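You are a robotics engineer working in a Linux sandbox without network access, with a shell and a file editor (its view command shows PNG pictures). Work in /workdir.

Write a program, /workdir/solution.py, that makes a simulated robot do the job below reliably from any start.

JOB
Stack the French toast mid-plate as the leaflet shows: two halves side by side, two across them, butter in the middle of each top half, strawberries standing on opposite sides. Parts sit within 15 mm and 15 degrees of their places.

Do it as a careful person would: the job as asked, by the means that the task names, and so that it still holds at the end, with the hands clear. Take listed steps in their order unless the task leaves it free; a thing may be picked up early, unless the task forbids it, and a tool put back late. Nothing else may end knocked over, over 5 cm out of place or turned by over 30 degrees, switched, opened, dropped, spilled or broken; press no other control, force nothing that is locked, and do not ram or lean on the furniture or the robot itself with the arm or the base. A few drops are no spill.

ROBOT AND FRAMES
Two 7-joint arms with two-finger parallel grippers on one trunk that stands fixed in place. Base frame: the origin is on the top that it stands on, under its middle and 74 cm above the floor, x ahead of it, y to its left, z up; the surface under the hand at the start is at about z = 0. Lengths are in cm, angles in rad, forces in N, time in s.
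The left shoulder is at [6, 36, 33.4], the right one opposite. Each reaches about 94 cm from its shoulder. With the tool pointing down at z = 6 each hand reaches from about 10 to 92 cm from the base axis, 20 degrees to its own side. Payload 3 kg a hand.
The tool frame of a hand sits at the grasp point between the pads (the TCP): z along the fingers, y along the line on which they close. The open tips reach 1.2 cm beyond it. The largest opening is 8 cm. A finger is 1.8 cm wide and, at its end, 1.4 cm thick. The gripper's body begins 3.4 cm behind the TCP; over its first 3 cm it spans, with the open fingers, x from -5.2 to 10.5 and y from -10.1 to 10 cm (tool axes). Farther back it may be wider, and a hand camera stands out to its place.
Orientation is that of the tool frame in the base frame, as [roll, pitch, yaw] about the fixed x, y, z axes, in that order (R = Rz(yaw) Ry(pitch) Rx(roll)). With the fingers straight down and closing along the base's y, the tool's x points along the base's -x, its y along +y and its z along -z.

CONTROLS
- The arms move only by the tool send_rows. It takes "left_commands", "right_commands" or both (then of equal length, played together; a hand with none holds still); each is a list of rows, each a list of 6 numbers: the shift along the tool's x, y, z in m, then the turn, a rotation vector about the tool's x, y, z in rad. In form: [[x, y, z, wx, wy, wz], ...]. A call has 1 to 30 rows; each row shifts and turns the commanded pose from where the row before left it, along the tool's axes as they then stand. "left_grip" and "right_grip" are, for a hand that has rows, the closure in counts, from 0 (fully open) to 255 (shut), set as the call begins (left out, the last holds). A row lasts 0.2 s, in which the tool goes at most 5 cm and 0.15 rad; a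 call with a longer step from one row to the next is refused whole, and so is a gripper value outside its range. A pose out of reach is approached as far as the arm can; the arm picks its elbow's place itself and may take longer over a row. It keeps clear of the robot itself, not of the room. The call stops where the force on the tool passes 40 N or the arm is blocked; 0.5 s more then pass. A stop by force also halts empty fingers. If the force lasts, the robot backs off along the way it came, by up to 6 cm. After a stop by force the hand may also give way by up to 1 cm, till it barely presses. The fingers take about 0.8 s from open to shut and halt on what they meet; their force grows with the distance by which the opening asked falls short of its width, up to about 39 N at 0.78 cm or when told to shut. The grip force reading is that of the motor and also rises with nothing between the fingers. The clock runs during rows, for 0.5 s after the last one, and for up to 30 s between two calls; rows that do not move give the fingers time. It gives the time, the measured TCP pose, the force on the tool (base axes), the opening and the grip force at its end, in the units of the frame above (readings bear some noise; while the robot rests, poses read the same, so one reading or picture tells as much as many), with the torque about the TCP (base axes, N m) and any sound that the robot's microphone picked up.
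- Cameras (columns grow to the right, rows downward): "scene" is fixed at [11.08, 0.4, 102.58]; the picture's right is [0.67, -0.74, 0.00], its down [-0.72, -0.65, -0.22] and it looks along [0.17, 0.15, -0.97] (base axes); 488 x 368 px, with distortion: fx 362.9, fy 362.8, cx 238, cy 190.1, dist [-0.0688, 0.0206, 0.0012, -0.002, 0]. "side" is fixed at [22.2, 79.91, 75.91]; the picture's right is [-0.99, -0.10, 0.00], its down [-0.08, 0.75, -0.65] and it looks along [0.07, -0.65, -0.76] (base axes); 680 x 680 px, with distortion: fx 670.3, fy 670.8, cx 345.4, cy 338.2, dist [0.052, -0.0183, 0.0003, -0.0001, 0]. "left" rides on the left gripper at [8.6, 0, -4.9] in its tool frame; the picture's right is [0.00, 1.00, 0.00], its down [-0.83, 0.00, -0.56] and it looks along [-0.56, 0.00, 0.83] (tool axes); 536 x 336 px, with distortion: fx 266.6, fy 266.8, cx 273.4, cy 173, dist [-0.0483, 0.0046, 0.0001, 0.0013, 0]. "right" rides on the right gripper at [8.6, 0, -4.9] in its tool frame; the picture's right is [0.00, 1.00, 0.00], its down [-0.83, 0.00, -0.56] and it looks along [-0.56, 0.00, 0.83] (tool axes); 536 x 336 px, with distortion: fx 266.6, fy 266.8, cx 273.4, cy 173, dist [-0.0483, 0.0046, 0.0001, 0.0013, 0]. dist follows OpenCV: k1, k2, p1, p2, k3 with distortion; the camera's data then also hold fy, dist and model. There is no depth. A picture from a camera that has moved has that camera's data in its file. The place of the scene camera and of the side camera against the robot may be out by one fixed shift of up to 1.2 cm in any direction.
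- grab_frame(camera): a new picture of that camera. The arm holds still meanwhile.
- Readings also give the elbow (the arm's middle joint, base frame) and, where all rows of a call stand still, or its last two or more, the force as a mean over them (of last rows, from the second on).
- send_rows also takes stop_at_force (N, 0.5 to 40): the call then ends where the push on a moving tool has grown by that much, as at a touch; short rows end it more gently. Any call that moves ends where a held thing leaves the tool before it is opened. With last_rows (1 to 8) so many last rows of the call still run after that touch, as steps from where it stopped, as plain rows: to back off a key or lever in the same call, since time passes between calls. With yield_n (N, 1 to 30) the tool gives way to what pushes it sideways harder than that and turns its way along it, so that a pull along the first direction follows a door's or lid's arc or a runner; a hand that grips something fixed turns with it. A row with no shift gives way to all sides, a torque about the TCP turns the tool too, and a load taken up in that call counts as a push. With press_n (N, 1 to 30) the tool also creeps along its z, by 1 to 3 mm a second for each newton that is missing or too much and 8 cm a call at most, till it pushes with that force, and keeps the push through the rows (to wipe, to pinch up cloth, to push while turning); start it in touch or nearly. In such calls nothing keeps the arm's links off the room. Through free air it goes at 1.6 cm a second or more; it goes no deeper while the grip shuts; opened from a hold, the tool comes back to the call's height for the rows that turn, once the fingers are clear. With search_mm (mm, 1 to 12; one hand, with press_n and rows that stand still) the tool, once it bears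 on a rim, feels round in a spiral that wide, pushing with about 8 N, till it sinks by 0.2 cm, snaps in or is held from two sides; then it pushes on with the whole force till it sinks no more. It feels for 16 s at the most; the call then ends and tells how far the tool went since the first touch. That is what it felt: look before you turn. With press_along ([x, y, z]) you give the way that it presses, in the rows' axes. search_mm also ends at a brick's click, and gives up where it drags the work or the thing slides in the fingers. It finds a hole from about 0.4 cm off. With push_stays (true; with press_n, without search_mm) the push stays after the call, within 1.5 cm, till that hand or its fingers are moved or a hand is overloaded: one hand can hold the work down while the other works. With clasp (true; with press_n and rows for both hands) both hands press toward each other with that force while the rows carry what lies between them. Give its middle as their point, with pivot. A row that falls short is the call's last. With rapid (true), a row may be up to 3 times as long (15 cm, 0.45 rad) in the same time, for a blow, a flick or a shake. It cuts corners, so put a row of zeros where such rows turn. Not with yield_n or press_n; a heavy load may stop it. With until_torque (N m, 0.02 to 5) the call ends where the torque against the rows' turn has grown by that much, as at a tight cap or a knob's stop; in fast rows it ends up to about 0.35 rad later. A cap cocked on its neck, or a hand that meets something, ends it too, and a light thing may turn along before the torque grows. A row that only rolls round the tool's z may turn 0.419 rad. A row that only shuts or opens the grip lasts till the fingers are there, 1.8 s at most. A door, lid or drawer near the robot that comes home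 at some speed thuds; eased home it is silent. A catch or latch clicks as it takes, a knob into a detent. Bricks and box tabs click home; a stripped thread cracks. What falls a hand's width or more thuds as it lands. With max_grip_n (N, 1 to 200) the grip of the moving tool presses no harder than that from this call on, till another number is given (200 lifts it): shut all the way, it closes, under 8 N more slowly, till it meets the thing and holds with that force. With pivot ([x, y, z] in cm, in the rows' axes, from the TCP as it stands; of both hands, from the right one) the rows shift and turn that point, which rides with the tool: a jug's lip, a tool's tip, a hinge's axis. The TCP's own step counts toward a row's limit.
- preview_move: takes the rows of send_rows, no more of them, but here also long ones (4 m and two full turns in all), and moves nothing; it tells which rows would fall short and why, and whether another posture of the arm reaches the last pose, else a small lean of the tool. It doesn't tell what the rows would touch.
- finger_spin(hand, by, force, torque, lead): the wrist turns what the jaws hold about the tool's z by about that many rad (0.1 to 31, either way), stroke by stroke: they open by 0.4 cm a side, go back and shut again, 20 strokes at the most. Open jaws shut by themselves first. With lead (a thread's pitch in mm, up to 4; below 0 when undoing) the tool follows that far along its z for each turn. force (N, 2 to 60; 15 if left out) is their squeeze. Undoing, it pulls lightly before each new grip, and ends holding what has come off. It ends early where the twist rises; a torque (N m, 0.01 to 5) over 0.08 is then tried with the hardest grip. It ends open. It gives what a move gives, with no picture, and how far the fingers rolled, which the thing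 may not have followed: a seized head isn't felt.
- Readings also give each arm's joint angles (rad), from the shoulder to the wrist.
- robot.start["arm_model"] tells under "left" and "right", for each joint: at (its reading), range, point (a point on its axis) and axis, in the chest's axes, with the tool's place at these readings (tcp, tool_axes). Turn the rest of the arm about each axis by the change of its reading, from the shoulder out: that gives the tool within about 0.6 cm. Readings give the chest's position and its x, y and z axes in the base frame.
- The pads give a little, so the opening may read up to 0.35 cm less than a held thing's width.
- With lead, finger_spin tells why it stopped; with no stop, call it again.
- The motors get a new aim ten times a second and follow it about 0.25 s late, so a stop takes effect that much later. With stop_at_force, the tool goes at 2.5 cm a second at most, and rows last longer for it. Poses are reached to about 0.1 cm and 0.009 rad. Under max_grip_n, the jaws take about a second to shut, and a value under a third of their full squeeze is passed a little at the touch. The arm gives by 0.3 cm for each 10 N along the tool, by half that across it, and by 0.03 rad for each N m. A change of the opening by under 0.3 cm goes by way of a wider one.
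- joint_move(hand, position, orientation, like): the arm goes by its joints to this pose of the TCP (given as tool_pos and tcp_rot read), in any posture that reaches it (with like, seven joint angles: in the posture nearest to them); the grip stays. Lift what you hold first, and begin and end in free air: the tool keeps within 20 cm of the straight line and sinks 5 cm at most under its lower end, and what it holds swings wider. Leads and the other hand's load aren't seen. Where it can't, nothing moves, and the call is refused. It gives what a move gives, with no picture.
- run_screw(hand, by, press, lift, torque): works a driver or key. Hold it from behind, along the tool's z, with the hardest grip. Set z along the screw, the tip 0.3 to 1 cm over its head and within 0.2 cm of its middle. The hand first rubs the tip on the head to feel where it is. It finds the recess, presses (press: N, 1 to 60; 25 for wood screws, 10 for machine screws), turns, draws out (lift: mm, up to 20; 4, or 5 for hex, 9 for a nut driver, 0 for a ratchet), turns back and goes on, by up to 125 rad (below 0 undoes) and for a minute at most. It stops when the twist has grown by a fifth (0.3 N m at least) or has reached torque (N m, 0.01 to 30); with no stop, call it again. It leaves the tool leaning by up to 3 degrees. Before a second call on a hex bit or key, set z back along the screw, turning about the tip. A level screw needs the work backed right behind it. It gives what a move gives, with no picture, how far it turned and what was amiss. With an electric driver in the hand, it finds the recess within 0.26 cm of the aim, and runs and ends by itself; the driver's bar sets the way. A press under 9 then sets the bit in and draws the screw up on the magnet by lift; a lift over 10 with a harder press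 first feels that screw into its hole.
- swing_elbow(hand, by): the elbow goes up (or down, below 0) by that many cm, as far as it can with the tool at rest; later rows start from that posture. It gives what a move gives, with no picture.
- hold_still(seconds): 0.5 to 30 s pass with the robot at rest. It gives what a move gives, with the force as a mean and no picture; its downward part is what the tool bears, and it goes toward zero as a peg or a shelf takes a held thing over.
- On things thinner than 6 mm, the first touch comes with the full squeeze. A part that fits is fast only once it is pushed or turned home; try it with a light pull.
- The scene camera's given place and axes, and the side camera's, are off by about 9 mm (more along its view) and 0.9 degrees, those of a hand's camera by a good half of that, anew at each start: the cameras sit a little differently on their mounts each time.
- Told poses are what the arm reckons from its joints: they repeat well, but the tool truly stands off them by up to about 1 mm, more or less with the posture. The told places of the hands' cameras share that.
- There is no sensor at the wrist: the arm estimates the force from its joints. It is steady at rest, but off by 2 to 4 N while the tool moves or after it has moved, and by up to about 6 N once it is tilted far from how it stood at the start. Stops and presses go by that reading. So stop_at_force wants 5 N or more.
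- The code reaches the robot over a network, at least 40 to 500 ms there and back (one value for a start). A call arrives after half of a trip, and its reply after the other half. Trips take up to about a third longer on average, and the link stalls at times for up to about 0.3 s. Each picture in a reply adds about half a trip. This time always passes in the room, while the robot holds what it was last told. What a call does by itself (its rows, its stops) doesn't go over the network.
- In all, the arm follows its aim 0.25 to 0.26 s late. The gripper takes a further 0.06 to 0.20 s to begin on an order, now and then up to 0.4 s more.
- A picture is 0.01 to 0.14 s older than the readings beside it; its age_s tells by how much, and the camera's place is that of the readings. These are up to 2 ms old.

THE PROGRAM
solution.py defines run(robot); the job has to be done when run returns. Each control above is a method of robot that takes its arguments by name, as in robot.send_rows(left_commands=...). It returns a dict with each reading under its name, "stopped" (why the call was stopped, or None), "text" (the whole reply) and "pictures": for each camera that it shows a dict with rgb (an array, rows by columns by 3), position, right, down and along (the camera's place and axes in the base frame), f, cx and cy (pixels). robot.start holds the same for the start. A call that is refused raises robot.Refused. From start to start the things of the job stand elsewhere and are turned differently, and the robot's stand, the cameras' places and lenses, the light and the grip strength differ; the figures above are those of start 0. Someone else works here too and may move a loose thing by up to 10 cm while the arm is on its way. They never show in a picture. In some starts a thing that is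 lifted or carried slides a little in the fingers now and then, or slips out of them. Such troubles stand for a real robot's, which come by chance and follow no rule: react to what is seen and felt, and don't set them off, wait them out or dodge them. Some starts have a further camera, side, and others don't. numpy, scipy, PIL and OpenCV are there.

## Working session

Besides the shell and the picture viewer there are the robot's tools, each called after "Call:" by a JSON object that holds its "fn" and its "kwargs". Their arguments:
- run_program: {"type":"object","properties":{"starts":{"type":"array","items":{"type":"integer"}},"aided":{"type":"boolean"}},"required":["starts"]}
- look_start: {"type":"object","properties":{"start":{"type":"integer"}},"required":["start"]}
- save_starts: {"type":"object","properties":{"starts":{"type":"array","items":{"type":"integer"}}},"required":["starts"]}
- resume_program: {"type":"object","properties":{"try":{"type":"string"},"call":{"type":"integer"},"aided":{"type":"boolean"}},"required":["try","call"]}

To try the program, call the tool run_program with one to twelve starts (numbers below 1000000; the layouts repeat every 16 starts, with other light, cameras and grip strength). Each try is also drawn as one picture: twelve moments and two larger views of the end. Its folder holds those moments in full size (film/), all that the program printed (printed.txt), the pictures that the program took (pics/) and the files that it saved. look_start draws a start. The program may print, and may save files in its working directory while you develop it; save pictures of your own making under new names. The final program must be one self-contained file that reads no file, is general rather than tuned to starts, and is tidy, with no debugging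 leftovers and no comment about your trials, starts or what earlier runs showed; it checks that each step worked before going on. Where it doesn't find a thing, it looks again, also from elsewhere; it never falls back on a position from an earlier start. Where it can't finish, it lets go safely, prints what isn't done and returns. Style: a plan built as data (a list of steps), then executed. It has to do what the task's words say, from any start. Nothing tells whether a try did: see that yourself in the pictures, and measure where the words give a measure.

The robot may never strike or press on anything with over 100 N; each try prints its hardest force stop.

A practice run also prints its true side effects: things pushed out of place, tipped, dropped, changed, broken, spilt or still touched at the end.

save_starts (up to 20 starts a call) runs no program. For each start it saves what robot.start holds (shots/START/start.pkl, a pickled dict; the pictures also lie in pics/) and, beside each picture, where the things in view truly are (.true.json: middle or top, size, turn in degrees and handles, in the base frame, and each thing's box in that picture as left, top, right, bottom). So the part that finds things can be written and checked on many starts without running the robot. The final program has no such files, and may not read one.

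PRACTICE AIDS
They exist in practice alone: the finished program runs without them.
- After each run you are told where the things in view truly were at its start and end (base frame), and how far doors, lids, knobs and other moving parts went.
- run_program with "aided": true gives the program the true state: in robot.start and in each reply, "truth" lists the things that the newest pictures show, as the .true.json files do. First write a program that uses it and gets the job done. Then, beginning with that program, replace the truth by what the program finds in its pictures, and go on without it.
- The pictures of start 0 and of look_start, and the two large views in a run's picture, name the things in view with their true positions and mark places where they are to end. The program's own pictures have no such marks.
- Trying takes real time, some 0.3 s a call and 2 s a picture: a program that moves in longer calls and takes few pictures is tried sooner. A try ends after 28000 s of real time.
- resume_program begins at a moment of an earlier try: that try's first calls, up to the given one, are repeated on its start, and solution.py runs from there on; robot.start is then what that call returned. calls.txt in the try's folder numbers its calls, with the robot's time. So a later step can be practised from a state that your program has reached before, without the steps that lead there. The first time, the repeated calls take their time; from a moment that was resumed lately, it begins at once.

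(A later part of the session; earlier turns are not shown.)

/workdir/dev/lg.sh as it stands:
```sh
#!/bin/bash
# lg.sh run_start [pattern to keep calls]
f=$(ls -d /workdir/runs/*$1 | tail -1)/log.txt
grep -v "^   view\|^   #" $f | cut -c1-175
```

Call:
{"fn": "run_program", "kwargs": {"starts": [20009,31244,40013,51203,64001,70415,80000,91204,123207,234568,345606,456011], "aided": false}}

```text
start 20009: the program ran to its end; ended at 714 s after 446 calls; force stops 0; side effects: none; picture: runs/022_start20009/film.png
truly, at the start (base frame, cm): breakfast plate middle [32.2, 0.3, 1.1], turned -87.0 degrees; french toast half middle [36.5, 35.7, 1.6], turned -134.0 degrees; french toast half middle [34.3, 22.1, 1.6], turned -134.0 degrees; butter piece middle [16.6, -32.7, 1.3], turned -92.0 degrees; hulled strawberry middle [21.9, -27.6, 3.0], turned 75.0 degrees; french toast half middle [28.6, 27.8, 1.6], turned -136.0 degrees; french toast half middle [42.2, 30.0, 1.6], turned -137.0 degrees; butter piece middle [32.5, -26.1, 2.0], turned 85.0 degrees; hulled strawberry middle [13.5, -7.1, 1.8], turned 53.0 degrees; orange napkin middle [52.0, -23.6, 0.7], its own corners [[38.8, -27.6, 0.1], [64.5, -28.5, 0.1], [65.1, -15.2, 0.1], [38.9, -17.8, 0.1]], 46% lying open; serving leaflet middle [62.3, 8.2, 13.3], turned -92.0 degrees; large skillet middle [41.4, 34.9, 3.6], turned -135.0 degrees; garnish board middle [27.1, -27.3, 0.6], turned -11.0 degrees; striped towel middle [50.9, -47.3, 0.5], its own corners [[43.3, -33.0, 0.1], [42.4, -61.3, 0.1], [62.6, -61.4, 0.1], [60.4, -32.9, 0.1]], 48% lying open
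truly, at the end (base frame, cm): breakfast plate middle [32.2, 0.3, 1.1], turned -87.0 degrees; french toast half middle [32.3, 3.0, 3.8], turned 180.0 degrees; french toast half middle [29.4, 0.4, 1.6], turned -90.0 degrees; butter piece middle [32.1, 3.0, 5.7], turned 0.0 degrees; hulled strawberry middle [32.1, -7.6, 2.3], turned 18.0 degrees; french toast half middle [32.4, -2.4, 3.8], turned 180.0 degrees; french toast half middle [34.9, 0.6, 1.6], turned -90.0 degrees; butter piece middle [32.2, -2.4, 5.7], turned 90.0 degrees; hulled strawberry middle [32.2, 8.1, 2.3], turned 42.0 degrees; folded yellow t-shirt middle [41.5, -80.5, 3.1], turned -89.0 degrees; folded yellow t-shirt middle [42.5, -80.1, 1.0], turned -91.0 degrees; teal t-shirt middle [13.9, -80.9, 3.3], its own corners (two of the hem, then the upper outer ends) [[18.4, -80.3, 0.3], [14.3, -79.7, 0.1], [9.2, -73.7, 0.1], [15.8, -91.1, 0.1]], the middle of its top edge [8.5, -82.3, 0.7], 21% lying open; striped towel middle [50.9, -47.3, 0.5], its own corners [[43.3, -33.0, 0.1], [42.4, -61.3, 0.1], [62.6, -61.4, 0.1], [60.4, -32.9, 0.1]], 48% lying open; large skillet middle [41.4, 34.9, 3.6], turned -135.0 degrees
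The French toast is stacked.

start 31244: the program ran to its end; ended at 870 s after 470 calls; force stops 0; side effects: none; picture: runs/022_start31244/film.png
truly, at the start (base frame, cm): breakfast plate middle [31.8, -16.4, 1.1], turned -90.0 degrees; french toast half middle [36.5, 20.7, 1.6], turned -133.0 degrees; french toast half middle [34.3, 7.1, 1.6], turned -134.0 degrees; butter piece middle [17.4, -50.9, 0.8], turned -134.0 degrees; hulled strawberry middle [24.4, -30.8, 1.3], turned 180.0 degrees; french toast half middle [28.6, 12.8, 1.6], turned -136.0 degrees; french toast half middle [42.2, 15.0, 1.6], turned -137.0 degrees; butter piece middle [14.8, -26.8, 0.8], turned 2.0 degrees; hulled strawberry middle [32.1, -40.3, 3.0], turned 176.0 degrees; serving leaflet middle [62.0, -6.4, 13.3], turned -92.0 degrees; orange napkin middle [52.0, -38.6, 0.7], its own corners [[38.8, -42.5, 0.1], [64.5, -43.5, 0.1], [65.1, -30.2, 0.1], [38.9, -32.7, 0.1]], 46% lying open; striped towel middle [51.0, -62.3, 0.5], its own corners [[43.3, -48.0, 0.1], [42.4, -76.3, 0.1], [62.6, -76.4, 0.1], [60.4, -47.9, 0.1]], 48% lying open; garnish board middle [26.2, -43.0, 0.6], turned 0.0 degrees; large skillet middle [41.4, 19.9, 3.6], turned -135.0 degrees
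truly, at the end (base frame, cm): breakfast plate middle [31.8, -16.4, 1.1], turned -90.0 degrees; french toast half middle [32.0, -13.8, 3.8], turned 180.0 degrees; french toast half middle [29.1, -16.3, 1.6], turned -90.0 degrees; butter piece middle [31.7, -18.5, 5.7], turned 90.0 degrees; hulled strawberry middle [31.8, -8.9, 2.3], turned 36.0 degrees; french toast half middle [34.5, -16.4, 1.6], turned -90.0 degrees; french toast half middle [31.9, -19.2, 3.8], turned 180.0 degrees; butter piece middle [31.9, -13.7, 5.7], turned 0.0 degrees; hulled strawberry middle [31.7, -24.2, 2.3], turned 119.0 degrees; striped towel middle [51.0, -62.3, 0.5], its own corners [[43.3, -48.0, 0.1], [42.4, -76.3, 0.1], [62.6, -76.4, 0.1], [60.4, -47.9, 0.1]], 48% lying open; garnish board middle [26.4, -43.0, 0.6], turned 1.0 degrees
The French toast is stacked.

start 40013: the program ran to its end; ended at 859 s after 480 calls; force stops 0; side effects: none; picture: runs/022_start40013/film.png
truly, at the start (base frame, cm): breakfast plate middle [31.2, -16.2, 1.1], turned -94.0 degrees; french toast half middle [36.5, 20.7, 1.6], turned -133.0 degrees; french toast half middle [34.3, 7.1, 1.6], turned -134.0 degrees; butter piece middle [17.6, -49.3, 1.3], turned 98.0 degrees; hulled strawberry middle [22.7, -55.6, 1.3], turned 42.0 degrees; french toast half middle [19.4, 7.5, 1.1], turned -56.0 degrees; french toast half middle [42.2, 15.0, 1.6], turned -137.0 degrees; butter piece middle [15.6, -53.8, 0.8], turned 89.0 degrees; hulled strawberry middle [32.3, -34.8, 3.0], turned -49.0 degrees; serving leaflet middle [62.2, -6.0, 13.3], turned -92.0 degrees; teal t-shirt middle [13.9, -95.9, 3.3], its own corners (two of the hem, then the upper outer ends)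 [[18.4, -95.3, 0.3], [14.3, -94.6, 0.1], [9.2, -88.7, 0.1], [15.9, -106.1, 0.1]], the middle of its top edge [8.5, -97.3, 0.7], 21% lying open; large skillet middle [41.4, 19.9, 3.6], turned -135.0 degrees; folded yellow t-shirt middle [41.5, -95.5, 3.1], turned -89.0 degrees
truly, at the end (base frame, cm): breakfast plate middle [31.2, -16.2, 1.1], turned -94.0 degrees; french toast half middle [31.4, -18.9, 3.8], turned -180.0 degrees; french toast half middle [28.5, -16.1, 1.6], turned -90.0 degrees; butter piece middle [31.2, -18.9, 5.7], turned -180.0 degrees; hulled strawberry middle [31.3, -8.5, 2.3], turned -180.0 degrees; french toast half middle [31.5, -13.5, 3.8], turned -180.0 degrees; french toast half middle [33.9, -16.0, 1.6], turned -90.0 degrees; butter piece middle [31.3, -13.2, 5.7], turned -90.0 degrees; hulled strawberry middle [31.2, -23.9, 2.3], turned -130.0 degrees; striped towel middle [51.0, -62.3, 0.5], its own corners [[43.3, -48.0, 0.1], [42.4, -76.3, 0.1], [62.6, -76.4, 0.1], [60.4, -47.9, 0.1]], 48% lying open; garnish board middle [26.2, -43.0, 0.6], turned 0.0 degrees
The French toast is stacked.

start 51203: the program ran to its end; ended at 872 s after 469 calls; force stops 0; side effects: none; picture: runs/022_start51203/film.png
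truly, at the start (base frame, cm): breakfast plate middle [30.0, 11.2, 1.1], turned -92.0 degrees; french toast half middle [36.5, 50.7, 1.6], turned -133.0 degrees; french toast half middle [34.3, 37.1, 1.6], turned -134.0 degrees; butter piece middle [13.1, -1.9, 0.8], turned -33.0 degrees; hulled strawberry middle [15.2, -15.2, 1.8], turned 122.0 degrees; french toast half middle [28.6, 42.8, 1.6], turned -136.0 degrees; french toast half middle [42.2, 45.0, 1.6], turned -137.0 degrees; butter piece middle [18.5, -8.7, 1.7], turned -131.0 degrees; hulled strawberry middle [24.1, -25.4, 1.3], turned -147.0 degrees; large skillet middle [41.3, 49.9, 3.6], turned -135.0 degrees; orange napkin middle [52.0, -8.6, 0.7], its own corners [[38.8, -12.5, 0.1], [64.5, -13.5, 0.1], [65.1, -0.2, 0.1], [38.9, -2.7, 0.1]], 46% lying open; serving leaflet middle [62.3, 24.5, 13.3], turned -89.0 degrees; garnish board middle [26.2, -13.0, 0.6], turned 0.0 degrees; striped towel middle [50.9, -32.3, 0.5], its own corners [[43.3, -18.0, 0.1], [42.4, -46.3, 0.1], [62.6, -46.4, 0.1], [60.4, -17.9, 0.1]], 48% lying open
truly, at the end (base frame, cm): breakfast plate middle [30.0, 11.2, 1.1], turned -92.0 degrees; french toast half middle [32.6, 11.3, 1.6], turned -90.0 degrees; french toast half middle [30.0, 8.5, 3.8], turned -180.0 degrees; butter piece middle [29.9, 8.6, 5.7], turned 0.0 degrees; hulled strawberry middle [30.0, 3.6, 2.3], turned 17.0 degrees; french toast half middle [29.9, 14.0, 3.8], turned -180.0 degrees; french toast half middle [27.3, 11.2, 1.6], turned -90.0 degrees; butter piece middle [30.0, 13.9, 5.7], turned -90.0 degrees; hulled strawberry middle [30.0, 19.0, 2.3], turned 44.0 degrees; folded yellow t-shirt middle [41.5, -65.5, 3.1], turned -89.0 degrees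; folded yellow t-shirt middle [42.5, -65.0, 1.0], turned -91.0 degrees; teal t-shirt middle [13.9, -65.9, 3.3], its own corners (two of the hem, then the upper outer ends) [[18.4, -65.3, 0.3], [14.3, -64.6, 0.1], [9.2, -58.7, 0.1], [15.8, -76.1, 0.1]], the middle of its top edge [8.5, -67.3, 0.7], 21% lying open; large skillet middle [41.3, 49.9, 3.6], turned -135.0 degrees
The French toast is stacked.

start 64001: the program ran to its end; ended at 816 s after 404 calls; force stops 0; side effects: none; picture: runs/022_start64001/film.png
truly, at the start (base frame, cm): breakfast plate middle [30.5, 4.1, 1.1], turned -94.0 degrees; french toast half middle [36.9, 40.9, 1.6], turned -136.0 degrees; french toast half middle [34.1, 27.5, 1.6], turned -136.0 degrees; butter piece middle [23.1, -13.0, 1.5], turned -176.0 degrees; hulled strawberry middle [32.3, -19.5, 3.0], turned 95.0 degrees; french toast half middle [28.7, 33.3, 1.6], turned -138.0 degrees; french toast half middle [42.3, 35.1, 1.6], turned -139.0 degrees; butter piece middle [15.0, -21.4, 0.8], turned -160.0 degrees; hulled strawberry middle [34.8, -29.5, 1.8], turned -118.0 degrees; serving leaflet middle [62.1, 16.9, 13.3], turned -90.0 degrees; orange napkin middle [52.0, -18.6, 0.7], its own corners [[38.8, -22.5, 0.1], [64.5, -23.5, 0.1], [65.1, -10.2, 0.1], [38.9, -12.7, 0.1]], 46% lying open; striped towel middle [50.9, -42.3, 0.5], its own corners [[43.3, -28.0, 0.1], [42.4, -56.3, 0.1], [62.6, -56.4, 0.1], [60.4, -27.9, 0.1]], 48% lying open; large skillet middle [41.7, 39.9, 3.6], turned -137.0 degrees; garnish board middle [26.2, -23.0, 0.6], turned 0.0 degrees
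truly, at the end (base frame, cm): breakfast plate middle [30.5, 4.1, 1.1], turned -94.0 degrees; french toast half middle [30.7, 1.3, 3.8], turned 180.0 degrees; french toast half middle [33.1, 4.1, 1.6], turned -90.0 degrees; butter piece middle [30.5, 6.6, 5.7], turned 180.0 degrees; hulled strawberry middle [30.4, -3.8, 2.3], turned -135.0 degrees; french toast half middle [30.5, 6.8, 3.8], turned -180.0 degrees; french toast half middle [27.7, 4.1, 1.6], turned -90.0 degrees; butter piece middle [30.4, 1.3, 5.7], turned 180.0 degrees; hulled strawberry middle [30.4, 11.9, 2.3], turned -34.0 degrees; folded yellow t-shirt middle [41.5, -75.5, 3.1], turned -89.0 degrees; folded yellow t-shirt middle [42.5, -75.0, 1.0], turned -91.0 degrees; teal t-shirt middle [13.9, -75.9, 3.3], its own corners (two of the hem, then the upper outer ends) [[18.4, -75.3, 0.3], [14.3, -74.6, 0.1], [9.2, -68.7, 0.1], [15.8, -86.1, 0.1]], the middle of its top edge [8.5, -77.3, 0.7], 21% lying open; large skillet middle [41.7, 39.9, 3.6], turned -137.0 degrees; striped towel middle [50.9, -42.3, 0.5], its own corners [[43.3, -28.0, 0.1], [42.4, -56.3, 0.1], [62.6, -56.4, 0.1], [60.4, -27.9, 0.1]], 48% lying open
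The French toast is stacked.

start 70415: the program did not end by itself; ended at 388 s after 265 calls; force stops 0; side effects: none; picture: runs/022_start70415/film.png
truly, at the start (base frame, cm): breakfast plate middle [32.6, 13.2, 1.1], turned -98.0 degrees; french toast half middle [36.5, 50.7, 1.6], turned -133.0 degrees; french toast half middle [34.3, 37.1, 1.6], turned -134.0 degrees; butter piece middle [32.9, -16.2, 2.0], turned 171.0 degrees; hulled strawberry middle [20.3, -4.8, 3.0], turned 168.0 degrees; french toast half middle [28.6, 42.8, 1.6], turned -136.0 degrees; french toast half middle [42.2, 45.0, 1.6], turned -137.0 degrees; butter piece middle [22.3, -22.8, 1.4], turned 99.0 degrees; hulled strawberry middle [14.4, -23.1, 1.8], turned 94.0 degrees; large skillet middle [41.3, 49.9, 3.6], turned -135.0 degrees; orange napkin middle [52.0, -8.6, 0.7], its own corners [[38.8, -12.5, 0.1], [64.5, -13.5, 0.1], [65.1, -0.2, 0.1], [38.9, -2.7, 0.1]], 46% lying open; serving leaflet middle [62.0, 25.4, 13.3], turned -90.0 degrees; garnish board middle [26.4, -12.5, 0.6], turned 2.0 degrees
truly, at the end (base frame, cm): breakfast plate middle [32.6, 13.2, 1.1], turned -98.0 degrees; french toast half middle [35.4, 13.3, 1.6], turned -90.0 degrees; french toast half middle [32.6, 10.6, 3.8], turned 180.0 degrees; butter piece middle [32.9, -16.2, 2.0], turned 171.0 degrees; hulled strawberry middle [20.3, -4.8, 3.0], turned 168.0 degrees; french toast half middle [32.6, 16.0, 3.8], turned 180.0 degrees; french toast half middle [29.9, 13.2, 1.6], turned -90.0 degrees; butter piece middle [22.3, -22.8, 1.4], turned 99.0 degrees; hulled strawberry middle [14.4, -23.1, 1.8], turned 94.0 degrees; serving leaflet middle [62.0, 25.4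, 13.3], turned -90.0 degrees; orange napkin middle [52.0, -8.6, 0.7], its own corners [[38.8, -12.5, 0.1], [64.5, -13.5, 0.1], [65.1, -0.2, 0.1], [38.9, -2.7, 0.1]], 46% lying open; garnish board middle [26.4, -12.5, 0.6], turned 2.0 degrees; large skillet middle [41.3, 49.9, 3.6], turned -135.0 degrees

start 80000: the program ran to its end; ended at 799 s after 451 calls; force stops 0; side effects: none; picture: runs/022_start80000/film.png
truly, at the start (base frame, cm): breakfast plate middle [29.1, 12.6, 1.1], turned -81.0 degrees; french toast half middle [36.5, 50.7, 1.6], turned -133.0 degrees; french toast half middle [34.3, 37.1, 1.6], turned -134.0 degrees; butter piece middle [29.8, -25.3, 0.8], turned -111.0 degrees; hulled strawberry middle [27.5, -7.9, 3.0], turned 53.0 degrees; french toast half middle [28.6, 42.8, 1.6], turned -136.0 degrees; french toast half middle [42.2, 45.0, 1.6], turned -137.0 degrees; butter piece middle [15.8, -9.4, 0.8], turned -14.0 degrees; hulled strawberry middle [19.6, -25.2, 1.3], turned 117.0 degrees; serving leaflet middle [62.0, 23.0, 13.3], turned -90.0 degrees; orange napkin middle [52.0, -8.6, 0.7], its own corners [[38.8, -12.5, 0.1], [64.5, -13.5, 0.1], [65.1, -0.2, 0.1], [38.9, -2.7, 0.1]], 46% lying open; large skillet middle [41.3, 49.9, 3.6], turned -135.0 degrees
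truly, at the end (base frame, cm): breakfast plate middle [29.1, 12.6, 1.1], turned -81.0 degrees; french toast half middle [31.7, 12.7, 1.6], turned -90.0 degrees; french toast half middle [29.1, 10.0, 3.8], turned 180.0 degrees; butter piece middle [29.0, 15.4, 5.7], turned -90.0 degrees; hulled strawberry middle [29.0, 4.7, 2.3], turned -84.0 degrees; french toast half middle [29.2, 15.3, 3.8], turned -180.0 degrees; french toast half middle [26.2, 12.7, 1.6], turned -90.0 degrees; butter piece middle [29.0, 10.0, 5.7], turned 0.0 degrees; hulled strawberry middle [29.0, 20.5, 2.3], turned -156.0 degrees; folded yellow t-shirt middle [41.5, -65.5, 3.1], turned -89.0 degrees; folded yellow t-shirt middle [42.5, -65.0, 1.0], turned -91.0 degrees; teal t-shirt middle [13.9, -65.9, 3.3], its own corners (two of the hem, then the upper outer ends) [[18.4, -65.3, 0.3], [14.3, -64.6, 0.1], [9.2, -58.7, 0.1], [15.8, -76.1, 0.1]], the middle of its top edge [8.5, -67.3, 0.7], 21% lying open; large skillet middle [41.3, 49.9, 3.6], turned -135.0 degrees
The French toast is stacked.

start 91204: the program ran to its end; ended at 755 s after 438 calls; force stops 0; side effects: none; picture: runs/022_start91204/film.png
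truly, at the start (base frame, cm): breakfast plate middle [27.1, 5.5, 1.1], turned -98.0 degrees; french toast half middle [36.5, 40.7, 1.6], turned -134.0 degrees; french toast half middle [34.3, 27.1, 1.6], turned -134.0 degrees; butter piece middle [35.1, -25.0, 0.8], turned -135.0 degrees; hulled strawberry middle [13.6, -21.7, 1.8], turned 14.0 degrees; french toast half middle [28.6, 32.8, 1.6], turned -136.0 degrees; french toast half middle [42.2, 35.0, 1.6], turned -137.0 degrees; butter piece middle [29.5, -12.2, 0.8], turned -177.0 degrees; hulled strawberry middle [16.1, -18.6, 1.3], turned 87.0 degrees; orange napkin middle [52.0, -18.6, 0.7], its own corners [[38.8, -22.6, 0.1], [64.5, -23.5, 0.1], [65.1, -10.2, 0.1], [38.9, -12.8, 0.1]], 46% lying open; serving leaflet middle [62.4, 14.2, 13.3], turned -93.0 degrees; large skillet middle [41.4, 39.9, 3.6], turned -135.0 degrees; striped towel middle [50.9, -42.3, 0.5], its own corners [[43.3, -28.0, 0.1], [42.4, -56.3, 0.1], [62.6, -56.4, 0.1], [60.4, -27.9, 0.1]], 48% lying open; garnish board middle [26.2, -23.0, 0.6], turned 0.0 degrees
truly, at the end (base frame, cm): breakfast plate middle [27.1, 5.5, 1.1], turned -98.0 degrees; french toast half middle [27.0, 2.8, 3.8], turned -180.0 degrees; french toast half middle [29.7, 5.5, 1.6], turned -90.0 degrees; butter piece middle [27.2, 8.3, 5.7], turned -90.0 degrees; hulled strawberry middle [27.1, -2.4, 2.3], turned -97.0 degrees; french toast half middle [27.1, 8.2, 3.8], turned 180.0 degrees; french toast half middle [24.3, 5.5, 1.6], turned -90.0 degrees; butter piece middle [27.1, 2.8, 5.7], turned 180.0 degrees; hulled strawberry middle [27.0, 13.3, 2.3], turned -73.0 degrees; folded yellow t-shirt middle [41.5, -75.5, 3.1], turned -89.0 degrees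; folded yellow t-shirt middle [42.5, -75.1, 1.0], turned -91.0 degrees; teal t-shirt middle [13.9, -75.9, 3.3], its own corners (two of the hem, then the upper outer ends) [[18.4, -75.3, 0.3], [14.3, -74.7, 0.1], [9.2, -68.7, 0.1], [15.8, -86.1, 0.1]], the middle of its top edge [8.5, -77.3, 0.7], 21% lying open; large skillet middle [41.4, 39.9, 3.6], turned -135.0 degrees; striped towel middle [50.9, -42.3, 0.5], its own corners [[43.3, -28.0, 0.1], [42.4, -56.3, 0.1], [62.6, -56.4, 0.1], [60.4, -27.9, 0.1]], 48% lying open
The French toast is stacked.

start 123207: the program ran to its end; ended at 1200 s after 610 calls; force stops 0; side effects: none; picture: runs/022_start123207/film.png
truly, at the start (base frame, cm): breakfast plate middle [30.5, 4.6, 1.1], turned -90.0 degrees; french toast half middle [36.5, 40.7, 1.6], turned -133.0 degrees; french toast half middle [34.3, 27.1, 1.6], turned -134.0 degrees; butter piece middle [24.4, -15.4, 2.0], turned -112.0 degrees; hulled strawberry middle [23.0, -35.9, 1.3], turned -26.0 degrees; french toast half middle [28.6, 32.8, 1.6], turned -136.0 degrees; french toast half middle [42.2, 35.0, 1.6], turned -137.0 degrees; butter piece middle [35.1, -14.6, 0.8], turned -97.0 degrees; hulled strawberry middle [16.1, -12.1, 1.8], turned -142.0 degrees; large skillet middle [41.3, 39.9, 3.6], turned -135.0 degrees; orange napkin middle [52.0, -18.6, 0.7], its own corners [[38.8, -22.5, 0.1], [64.5, -23.5, 0.1], [65.1, -10.2, 0.1], [38.9, -12.7, 0.1]], 46% lying open; serving leaflet middle [62.2, 12.2, 13.3], turned -88.0 degrees; striped towel middle [50.9, -42.3, 0.5], its own corners [[43.3, -28.0, 0.1], [42.4, -56.3, 0.1], [62.6, -56.4, 0.1], [60.4, -27.9, 0.1]], 48% lying open; garnish board middle [23.4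, -23.1, 0.6], turned -11.0 degrees
truly, at the end (base frame, cm): breakfast plate middle [30.5, 4.6, 1.1], turned -90.0 degrees; french toast half middle [30.4, 2.0, 3.8], turned -180.0 degrees; french toast half middle [27.6, 4.9, 1.6], turned -90.0 degrees; butter piece middle [30.5, 7.2, 5.7], turned -90.0 degrees; hulled strawberry middle [30.4, 12.4, 2.3], turned 34.0 degrees; french toast half middle [30.4, 7.4, 3.8], turned -180.0 degrees; french toast half middle [33.1, 4.7, 1.6], turned -90.0 degrees; butter piece middle [30.5, 2.0, 5.7], turned -90.0 degrees; hulled strawberry middle [30.4, -3.2, 2.3], turned 173.0 degrees; folded yellow t-shirt middle [41.5, -75.5, 3.1], turned -89.0 degrees; folded yellow t-shirt middle [42.5, -75.0, 1.0], turned -91.0 degrees; teal t-shirt middle [13.9, -75.9, 3.3], its own corners (two of the hem, then the upper outer ends) [[18.4, -75.3, 0.3], [14.3, -74.6, 0.1], [9.2, -68.7, 0.1], [15.8, -86.1, 0.1]], the middle of its top edge [8.5, -77.3, 0.7], 21% lying open; large skillet middle [41.3, 39.9, 3.6], turned -135.0 degrees; striped towel middle [50.9, -42.3, 0.5], its own corners [[43.3, -28.0, 0.1], [42.4, -56.3, 0.1], [62.6, -56.4, 0.1], [60.4, -27.9, 0.1]], 48% lying open
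Setback in the step 'set down the near bottom half': stopped in row 8 (left hand): the held thing left the tool; the commanded pose is now the measure
Setback in the step 'set down the left top half': stopped in row 8 (right hand): the held thing left the tool; the commanded pose is now the measured 
Setback in the step 'set down the left top half': stopped in row 8 (right hand): the held thing left the tool; the commanded pose is now the measured 
Setback in the step 'set down the left top half': stopped in row 9 (right hand): the held thing left the tool; the commanded pose is now the measured 
Setback in the step 'set down the left top half': stopped in row 10 (right hand): the held thing left the tool; the commanded pose is now the measured
The French toast is stacked.

start 234568: the program ran to its end; ended at 811 s after 450 calls; force stops 0; side effects: none; picture: runs/022_start234568/film.png
truly, at the start (base frame, cm): breakfast plate middle [32.0, 13.5, 1.1], turned -90.0 degrees; french toast half middle [36.5, 50.7, 1.6], turned -133.0 degrees; french toast half middle [34.3, 37.1, 1.6], turned -134.0 degrees; butter piece middle [32.9, -13.8, 2.0], turned 133.0 degrees; hulled strawberry middle [14.9, 10.5, 1.8], turned -77.0 degrees; french toast half middle [28.6, 42.8, 1.6], turned -136.0 degrees; french toast half middle [42.2, 45.0, 1.6], turned -137.0 degrees; butter piece middle [15.6, -22.4, 0.8], turned 143.0 degrees; hulled strawberry middle [17.4, 0.1, 1.3], turned 8.0 degrees; serving leaflet middle [62.4, 23.1, 13.3], turned -87.0 degrees; large skillet middle [41.3, 49.9, 3.6], turned -135.0 degrees; orange napkin middle [52.0, -8.6, 0.7], its own corners [[38.8, -12.5, 0.1], [64.5, -13.5, 0.1], [65.1, -0.2, 0.1], [38.9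, -2.7, 0.1]], 46% lying open; garnish board middle [26.2, -13.0, 0.6], turned 0.0 degrees
truly, at the end (base frame, cm): breakfast plate middle [32.0, 13.5, 1.1], turned -90.0 degrees; french toast half middle [32.3, 10.8, 3.8], turned 180.0 degrees; french toast half middle [34.7, 13.4, 1.6], turned 90.0 degrees; butter piece middle [32.1, 10.9, 5.7], turned 90.0 degrees; hulled strawberry middle [32.0, 5.6, 2.3], turned -61.0 degrees; french toast half middle [32.1, 16.2, 3.8], turned 180.0 degrees; french toast half middle [29.4, 13.6, 1.6], turned -90.0 degrees; butter piece middle [32.0, 16.1, 5.7], turned -180.0 degrees; hulled strawberry middle [32.1, 21.1, 2.3], turned -82.0 degrees; folded yellow t-shirt middle [41.5, -65.5, 3.1], turned -89.0 degrees; folded yellow t-shirt middle [42.5, -65.0, 1.0], turned -91.0 degrees; teal t-shirt middle [13.9, -65.9, 3.3], its own corners (two of the hem, then the upper outer ends) [[18.4, -65.3, 0.3], [14.3, -64.6, 0.1], [9.2, -58.7, 0.1], [15.8, -76.1, 0.1]], the middle of its top edge [8.5, -67.3, 0.7], 21% lying open; large skillet middle [41.3, 49.9, 3.6], turned -135.0 degrees
The French toast is stacked.

start 345606: the program ran to its end; ended at 1229 s after 674 calls; force stops 0; side effects: none; picture: runs/022_start345606/film.png
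truly, at the start (base frame, cm): breakfast plate middle [32.0, -1.5, 1.1], turned -90.0 degrees; french toast half middle [36.5, 35.7, 1.6], turned -133.0 degrees; french toast half middle [34.3, 22.1, 1.6], turned -134.0 degrees; butter piece middle [32.2, -39.5, 1.3], turned -174.0 degrees; hulled strawberry middle [35.8, -20.0, 1.8], turned 100.0 degrees; french toast half middle [28.6, 27.8, 1.6], turned -136.0 degrees; french toast half middle [42.2, 30.0, 1.6], turned -137.0 degrees; butter piece middle [27.7, -17.3, 0.8], turned -88.0 degrees; hulled strawberry middle [34.8, -31.2, 1.8], turned -106.0 degrees; orange napkin middle [52.0, -23.6, 0.7], its own corners [[38.8, -27.5, 0.1], [64.5, -28.5, 0.1], [65.1, -15.2, 0.1], [38.9, -17.7, 0.1]], 46% lying open; serving leaflet middle [62.4, 7.5, 13.3], turned -90.0 degrees; striped towel middle [50.9, -47.3, 0.5], its own corners [[43.3, -33.0, 0.1], [42.4, -61.3, 0.1], [62.6, -61.4, 0.1], [60.4, -32.9, 0.1]], 48% lying open; garnish board middle [26.2, -28.0, 0.6], turned 0.0 degrees; large skillet middle [41.3, 34.9, 3.6], turned -135.0 degrees
truly, at the end (base frame, cm): breakfast plate middle [32.0, -1.5, 1.1], turned -90.0 degrees; french toast half middle [32.0, 1.3, 3.8], turned -180.0 degrees; french toast half middle [29.3, -1.4, 1.6], turned -90.0 degrees; butter piece middle [28.1, -22.9, 2.0], turned 29.0 degrees; hulled strawberry middle [35.8, -20.0, 1.8], turned 100.0 degrees; french toast half middle [32.1, -4.1, 3.8], turned -180.0 degrees; french toast half middle [34.6, -1.4, 1.6], turned -90.0 degrees; butter piece middle [26.8, -20.6, 2.7], turned -61.0 degrees; hulled strawberry middle [34.8, -31.2, 1.8], turned -106.0 degrees; folded yellow t-shirt middle [41.5, -80.5, 3.1], turned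 -89.0 degrees; folded yellow t-shirt middle [42.5, -80.0, 1.0], turned -91.0 degrees; teal t-shirt middle [13.9, -80.9, 3.3], its own corners (two of the hem, then the upper outer ends) [[18.4, -80.3, 0.3], [14.3, -79.6, 0.1], [9.2, -73.7, 0.1], [15.8, -91.1, 0.1]], the middle of its top edge [8.5, -82.3, 0.7], 21% lying open; striped towel middle [50.9, -47.3, 0.5], its own corners [[43.3, -33.0, 0.1], [42.4, -61.3, 0.1], [62.6, -61.4, 0.1], [60.4, -32.9, 0.1]], 48% lying open; large skillet middle [41.3, 34.9, 3.6], turned -135.0 degrees
Setback in the step 'lay butter on the right top half': something is under the part
Setback in the step 'lay butter on the right top half': the fingers met something on the way down
Setback in the step 'lay butter on the right top half': something is under the part
Setback in the step 'lay butter on the right top half': the butter does not seem to be where it was
Not done: lay butter on the right top half; lay butter on the left top half; stand a strawberry on the right; stand a strawberry on the left; check th

start 456011: the program ran to its end; ended at 657 s after 393 calls; force stops 0; side effects: none; picture: runs/022_start456011/film.png
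truly, at the start (base frame, cm): breakfast plate middle [32.7, 3.0, 1.1], turned -92.0 degrees; french toast half middle [36.5, 40.7, 1.6], turned -134.0 degrees; french toast half middle [34.3, 27.1, 1.6], turned -134.0 degrees; butter piece middle [12.9, -13.6, 0.8], turned 35.0 degrees; hulled strawberry middle [31.1, -20.3, 3.0], turned -46.0 degrees; french toast half middle [28.6, 32.8, 1.6], turned -136.0 degrees; french toast half middle [42.2, 35.0, 1.6], turned -137.0 degrees; butter piece middle [22.5, -23.9, 2.0], turned 62.0 degrees; hulled strawberry middle [12.8, -21.1, 1.8], turned 13.0 degrees; orange napkin middle [52.0, -18.6, 0.7], its own corners [[38.8, -22.6, 0.1], [64.5, -23.5, 0.1], [65.1, -10.2, 0.1], [38.9, -12.8, 0.1]], 46% lying open; serving leaflet middle [62.1, 13.8, 13.3], turned -93.0 degrees; large skillet middle [41.4, 39.9, 3.6], turned -135.0 degrees; striped towel middle [50.9, -42.3, 0.5], its own corners [[43.3, -28.0, 0.1], [42.4, -56.3, 0.1], [62.6, -56.4, 0.1], [60.4, -27.9, 0.1]], 48% lying open
truly, at the end (base frame, cm): breakfast plate middle [32.7, 3.0, 1.1], turned -92.0 degrees; french toast half middle [35.5, 2.8, 1.6], turned -90.0 degrees; french toast half middle [32.8, 5.7, 3.8], turned 180.0 degrees; butter piece middle [32.7, 5.6, 5.7], turned 0.0 degrees; hulled strawberry middle [32.8, -5.0, 2.3], turned 89.0 degrees; french toast half middle [32.8, 0.2, 3.8], turned 180.0 degrees; french toast half middle [30.1, 2.9, 1.6], turned -90.0 degrees; butter piece middle [32.7, 0.0, 5.7], turned 90.0 degrees; hulled strawberry middle [32.7, 10.6, 2.3], turned 44.0 degrees; folded yellow t-shirt middle [41.5, -75.5, 3.1], turned -89.0 degrees; folded yellow t-shirt middle [42.5, -75.1, 1.0], turned -91.0 degrees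; teal t-shirt middle [13.9, -75.9, 3.3], its own corners (two of the hem, then the upper outer ends) [[18.4, -75.3, 0.3], [14.3, -74.7, 0.1], [9.2, -68.7, 0.1], [15.8, -86.1, 0.1]], the middle of its top edge [8.5, -77.3, 0.7], 21% lying open; large skillet middle [41.4, 39.9, 3.6], turned -135.0 degrees; striped towel middle [50.9, -42.3, 0.5], its own corners [[43.3, -28.0, 0.1], [42.4, -56.3, 0.1], [62.6, -56.4, 0.1], [60.4, -27.9, 0.1]], 48% lying open
The French toast is stacked.
```

```bash
cd /workdir && ls runs/022_start70415; tail -12 runs/022_start70415/log.txt | cut -c1-220; echo ---; tail -5 runs/022_start70415/printed.txt | cut -c1-300; echo ---; tail -3 runs/022_start70415/calls.txt | cut -c1-250; free -m; dmesg 2>/dev/null | tail -3; cat /sys/fs/cgroup/memory.max /sys/fs/cgroup/memory.peak /sys/fs/cgroup/memory.events 2>/dev/null; df -h /workdir | tail -1
```

```text
calls.txt
film
film.png
log.txt
pics
printed.txt
solution.py
   # 256 t378 send_ r 1  [32.5  20.02  4.42] y90 l8 F [ 1.3 -0.5 -1.8] gap 4.99 sq 0.2 
   # 257 t380 send_ r 4  [32.54 19.99  6.99] y90 l8 F [ 1.6  1.6 -3.1] gap 4.99 sq 0.0 
   # 258 t381 send_ r 3  [32.45 20.05 11.85] y90 l8 F [ 0.7  0.8 -1.6] gap 4.99 sq 0.0 
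   # 260 t383 send_ r 6  [31.92 20.32 18.01] y100 l34 F [ 2.  -0.8 -0.8] gap 4.99 sq 0.0 
   # 261 t385 send_ r 1 {'right_grip': 0} [31.91 20.31 18.  ] y100 l34 F [ 2.  -0.4 -0.6] gap 7.97 sq 0.0 
   view 56 right call 262
   # 263 t388 joint r 0  [40.27 13.71 17.97] y100 l0 F [ 0.5  0.  -0.4] gap 7.97 sq 0.1 
   # 264 t388 send_ r 1  [40.34 13.65 17.09] y100 l0 F [0.9 0.7 1. ] gap 7.97 sq 0.1 
   view 57 right call 265
   # surprise inspect 0.16 [56, 57] seen 50 unseen 46 bad 0 shift [-0.19  0.11  0.04] toast  [32.56 15.97  3.8 ] yaw 0 tilt 0 d 0.00
  obs 33 fit toast  [32.34 16.1   3.8 ] yaw 0 tilt 0 d 0.31 moved 0.25
STEP lay butter on the right top half 0 cpu 41 wall 339
---
---
263 387.5 s joint_move
264 388.3 s send_rows
265 388.4 s grab_frame
               total        used        free      shared  buff/cache   available
Mem:            3984         346        3658          13         208        3638
Swap:              0           0           0
/dev/vda        252G  5.7G   76G   7% /
```

```bash
cd /workdir && dev/lg.sh 022_start345606 | sed -n '/lay butter on the right top half 0/,$p' | grep -v "^PRINT\|^END [pbts][lanot]" | sed 's/  */ /g' | cut -c1-150 | head -75
```

```text
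STEP lay butter on the right top half 0 cpu 38 wall 318
 obs 34 fit board [ 26.15 -28.11 0.6 ] yaw -0 tilt 0 d 0.31 moved 0.05
 obs 35 fit butter [ 27.66 -17.21 0.8 ] yaw 3 tilt 0 d 0.33 moved 0.03
 CARRY left butter [ 27.66 -17.21 0.8 ] y-87 l0 gap 4.3/2.60 -> [31.97 -4.13 5.7 ] y-90 l0 tcp [ 27.66 -17.21 1.85] [31.97 -4.13 6.83]
 SURPRISE inspect 0.88 [62, 63] seen 96 unseen 0 bad 84 shift [ 0.1 -0.27 -0.06] butter [31.97 -4.13 5.7 ] yaw -0 tilt 0 d 0.00
 obs 37 GONE butter [31.97 -4.13 5.7 ] yaw -0 tilt 0 d 0.00
STEP lay butter on the right top half 1 cpu 53 wall 492
 obs 38 fit board [ 26.21 -28.05 0.6 ] yaw -0 tilt 0 d 0.28 moved 0.09
 obs 39 fit butter [ 32.19 -39.5 1.3 ] yaw 7 tilt 90 d 0.20 moved 0.20
 CARRY right butter [ 32.19 -39.5 1.3 ] y-83 l39 gap 4.3/2.60 -> [ 36.5 -43. 0.8] y90 l-30 tcp [ 32.24 -39.88 2.17] [ 36.5 -43.67 1.9 ]
 obs 41 fit butter [ 36.44 -43.26 0.8 ] yaw -179 tilt 0 d 0.09 moved 0.27
STEP lay butter on the right top half 2 cpu 59 wall 552
 CARRY right butter [ 36.44 -43.26 0.8 ] y1 l0 gap 4.3/2.60 -> [31.97 -4.13 5.7 ] y-0 l0 tcp [ 36.44 -43.26 1.85] [31.97 -4.13 6.83]
 TROUBLE stopped in row 8 (right hand): the force on the tool changed by as much as was asked; the commanded pose now lies on the row's line, as far a
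 TROUBLE stopped in row 5 (right hand): the force on the tool changed by as much as was asked; the commanded pose now lies on the row's line, as far a
 TROUBLE something is under the part
STEP lay butter on the right top half 3 cpu 61 wall 603
 obs 43 fit butter [ 36.42 -43.33 0.8 ] yaw 1 tilt 0 d 0.10 moved 0.08
 CARRY right butter [ 36.42 -43.33 0.8 ] y1 l0 gap 4.3/2.60 -> [31.97 -4.13 5.7 ] y0 l0 tcp [ 36.42 -43.33 1.85] [31.97 -4.13 6.83]
 TROUBLE stopped in row 10 (right hand): the force on the tool changed by as much as was asked; the commanded pose now lies on the row's line, as far 
 TROUBLE stopped in row 4 (right hand): the force on the tool changed by as much as was asked; the commanded pose now lies on the row's line, as far a
 SURPRISE inspect 0.28 [78, 79] seen 96 unseen 0 bad 27 shift [0.03 0. 0.03] butter [31.97 -4.13 5.7 ] yaw -0 tilt 0 d 0.00
 obs 45 GONE butter [31.97 -4.13 5.7 ] yaw -0 tilt 0 d 0.00
STEP lay butter on the right top half 4 cpu 69 wall 684
 obs 51 NEW butter [32.04 -4.3 6.58] yaw -103 tilt 49 d 0.29 
 obs 53 fit butter [31.98 -4.14 6.54] yaw 3 tilt 56 d 0.35 moved 0.18
 CARRY left butter [31.98 -4.14 6.54] y-87 l24 gap 4.5/2.79 -> [ 27.5 -22. 2. ] y-60 l-16 tcp [31.99 -4.38 7.09] [ 27.42 -21.86 3.01]
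 TROUBLE stopped in row 13 (left hand): the force on the tool changed by as much as was asked; the commanded pose now lies on the row's line, as far a
 TROUBLE stopped in row 4 (left hand): the force on the tool changed by as much as was asked; the commanded pose now lies on the row's line, as far al
 SURPRISE inspect 0.38 [89, 90] seen 96 unseen 0 bad 36 shift [ 0.09 0.16 -0.15] butter [ 27.5 -22. 2. ] yaw 27 tilt 0 d 0.00
 obs 54 fit board [ 26.24 -28.03 0.6 ] yaw 0 tilt 0 d 0.23 moved 0.04
 obs 55 NEW butter [31.62 -0.89 6.2 ] yaw 138 tilt 90 d 0.21 
 obs 55 NEW butter [28.47 -5.72 6.2 ] yaw 166 tilt 90 d 0.35 
 obs 55 GONE butter [ 27.5 -22. 2. ] yaw 27 tilt 0 d 0.00
STEP lay butter on the right top half 5 cpu 86 wall 793
 SURPRISE inspect 1.00 [93, 94] seen 96 unseen 0 bad 96 shift [ 0.32 -0.06 -0.01] butter [31.62 -0.89 6.2 ] yaw 138 tilt 90 d 0.21
 obs 57 GONE butter [31.62 -0.89 6.2 ] yaw 138 tilt 90 d 0.21
 obs 57 GONE butter [28.47 -5.72 6.2 ] yaw 166 tilt 90 d 0.35
STEP lay butter on the right top half 6 cpu 91 wall 814
 obs 61 NEW butter [ 27.42 -21.14 2. ] yaw 20 tilt 0 d 0.49 
 obs 62 fit board [ 26.22 -28.01 0.6 ] yaw 0 tilt 0 d 0.22 moved 0.03
 obs 63 fit butter [ 27.28 -21.14 2. ] yaw 28 tilt 0 d 0.31 moved 0.15
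 obs 63 NEW butter [28.56 -5.63 6.2 ] yaw 160 tilt 90 d 0.30 
 TROUBLE stopped in row 8 (left hand): the force on the tool changed by as much as was asked; the commanded pose now lies on the row's line, as far al
 TROUBLE stopped in row 4 (left hand): the force on the tool changed by as much as was asked; the commanded pose now lies on the row's line, as far al
 TROUBLE the fingers met something on the way down
STEP lay butter on the right top half 7 cpu 98 wall 855
 SURPRISE inspect 0.74 [103, 104] seen 96 unseen 0 bad 71 shift [ 0.16 0.21 -0.16] butter [28.56 -5.63 6.2 ] yaw 160 tilt 90 d 0.30
 obs 65 GONE butter [28.56 -5.63 6.2 ] yaw 160 tilt 90 d 0.30
STEP lay butter on the right top half 8 cpu 105 wall 874
 obs 66 fit board [ 26.22 -28. 0.6 ] yaw -0 tilt 0 d 0.22 moved 0.01
 obs 67 fit butter [ 27.29 -21.13 2. ] yaw 28 tilt 0 d 0.32 moved 0.02
 obs 67 NEW butter [ 28.38 -23.35 2. ] yaw 28 tilt 0 d 0.31 
 CARRY left butter [ 27.29 -21.13 2. ] y-62 l0 gap 4.3/2.60 -> [31.97 -4.13 5.7 ] y-90 l0 tcp [ 27.29 -21.13 3.05] [31.97 -4.13 6.83]
 SURPRISE inspect 0.50 [111, 112] seen 96 unseen 0 bad 48 shift [0.03 0.03 0.07] butter [31.97 -4.13 5.7 ] yaw 0 tilt 0 d 0.00
 obs 69 GONE butter [31.97 -4.13 5.7 ] yaw 0 tilt 0 d 0.00
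STEP lay butter on the right top half 9 cpu 115 wall 924
 obs 70 fit board [ 26.24 -28.01 0.6 ] yaw 0 tilt 0 d 0.22 moved 0.01
 obs 71 fit butter [ 28.38 -23.4 2. ] yaw 28 tilt 0 d 0.19 moved 0.05
 CARRY left butter [ 28.38 -23.4 2. ] y-62 l0 gap 4.3/2.60 -> [31.97 -4.13 5.7 ] y-90 l0 tcp [ 28.38 -23.4 3.05] [31.97 -4.13 6.83]
 TROUBLE stopped in row 11 (left hand): the force on the tool changed by as much as was asked; the commanded pose now lies on the row's line, as far a
 TROUBLE stopped in row 4 (left hand): the force on the tool changed by as much as was asked; the commanded pose now lies on the row's line, as far al
 TROUBLE something is under the part
STEP lay butter on the right top half 10 cpu 120 wall 970
 SURPRISE inspect 0.29 [119, 120] seen 96 unseen 0 bad 28 shift [ 0.03 -0.17 -0.03] butter [ 28.38 -23.4 2. ] yaw 28 tilt 0 d 0.19
 obs 72 fit board [ 26.22 -28. 0.6 ] yaw 0 tilt 0 d 0.17 moved 0.02
 obs 73 fit butter [ 28.4 -23.5 2. ] yaw 28 tilt 0 d 0.33 moved 0.11
 CARRY left butter [ 28.4 -23.5 2. ] y-62 l0 gap 4.3/2.60 -> [31.97 -4.13 5.7 ] y-90 l0 tcp [ 28.4 -23.5 3.05] [31.97 -4.13 6.83]
 TROUBLE stopped in row 11 (left hand): the force on the tool changed by as much as was asked; the commanded pose now lies on the row's line, as far a
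 TROUBLE stopped in row 4 (left hand): the force on the tool changed by as much as was asked; the commanded pose now lies on the row's line, as far al
 SURPRISE inspect 0.37 [125, 126] seen 96 unseen 0 bad 32 shift [ 0. -0.07 0.53] butter [31.97 -4.13 5.7 ] yaw 0 tilt 0 d 0.00
 obs 75 fit butter [31.98 -4.13 6.57] yaw 94 tilt 53 d 0.48 moved 0.87
STEP lay butter on the right top half 11 cpu 132 wall 1038
 SURPRISE confirm 0.65 [129] seen 48 unseen 0 bad 31 shift [-0.18 -0.09 -0.04] butter [31.98 -4.13 6.57] yaw 94 tilt 53 d 0.48
 TROUBLE the butter does not seem to be where it was
```

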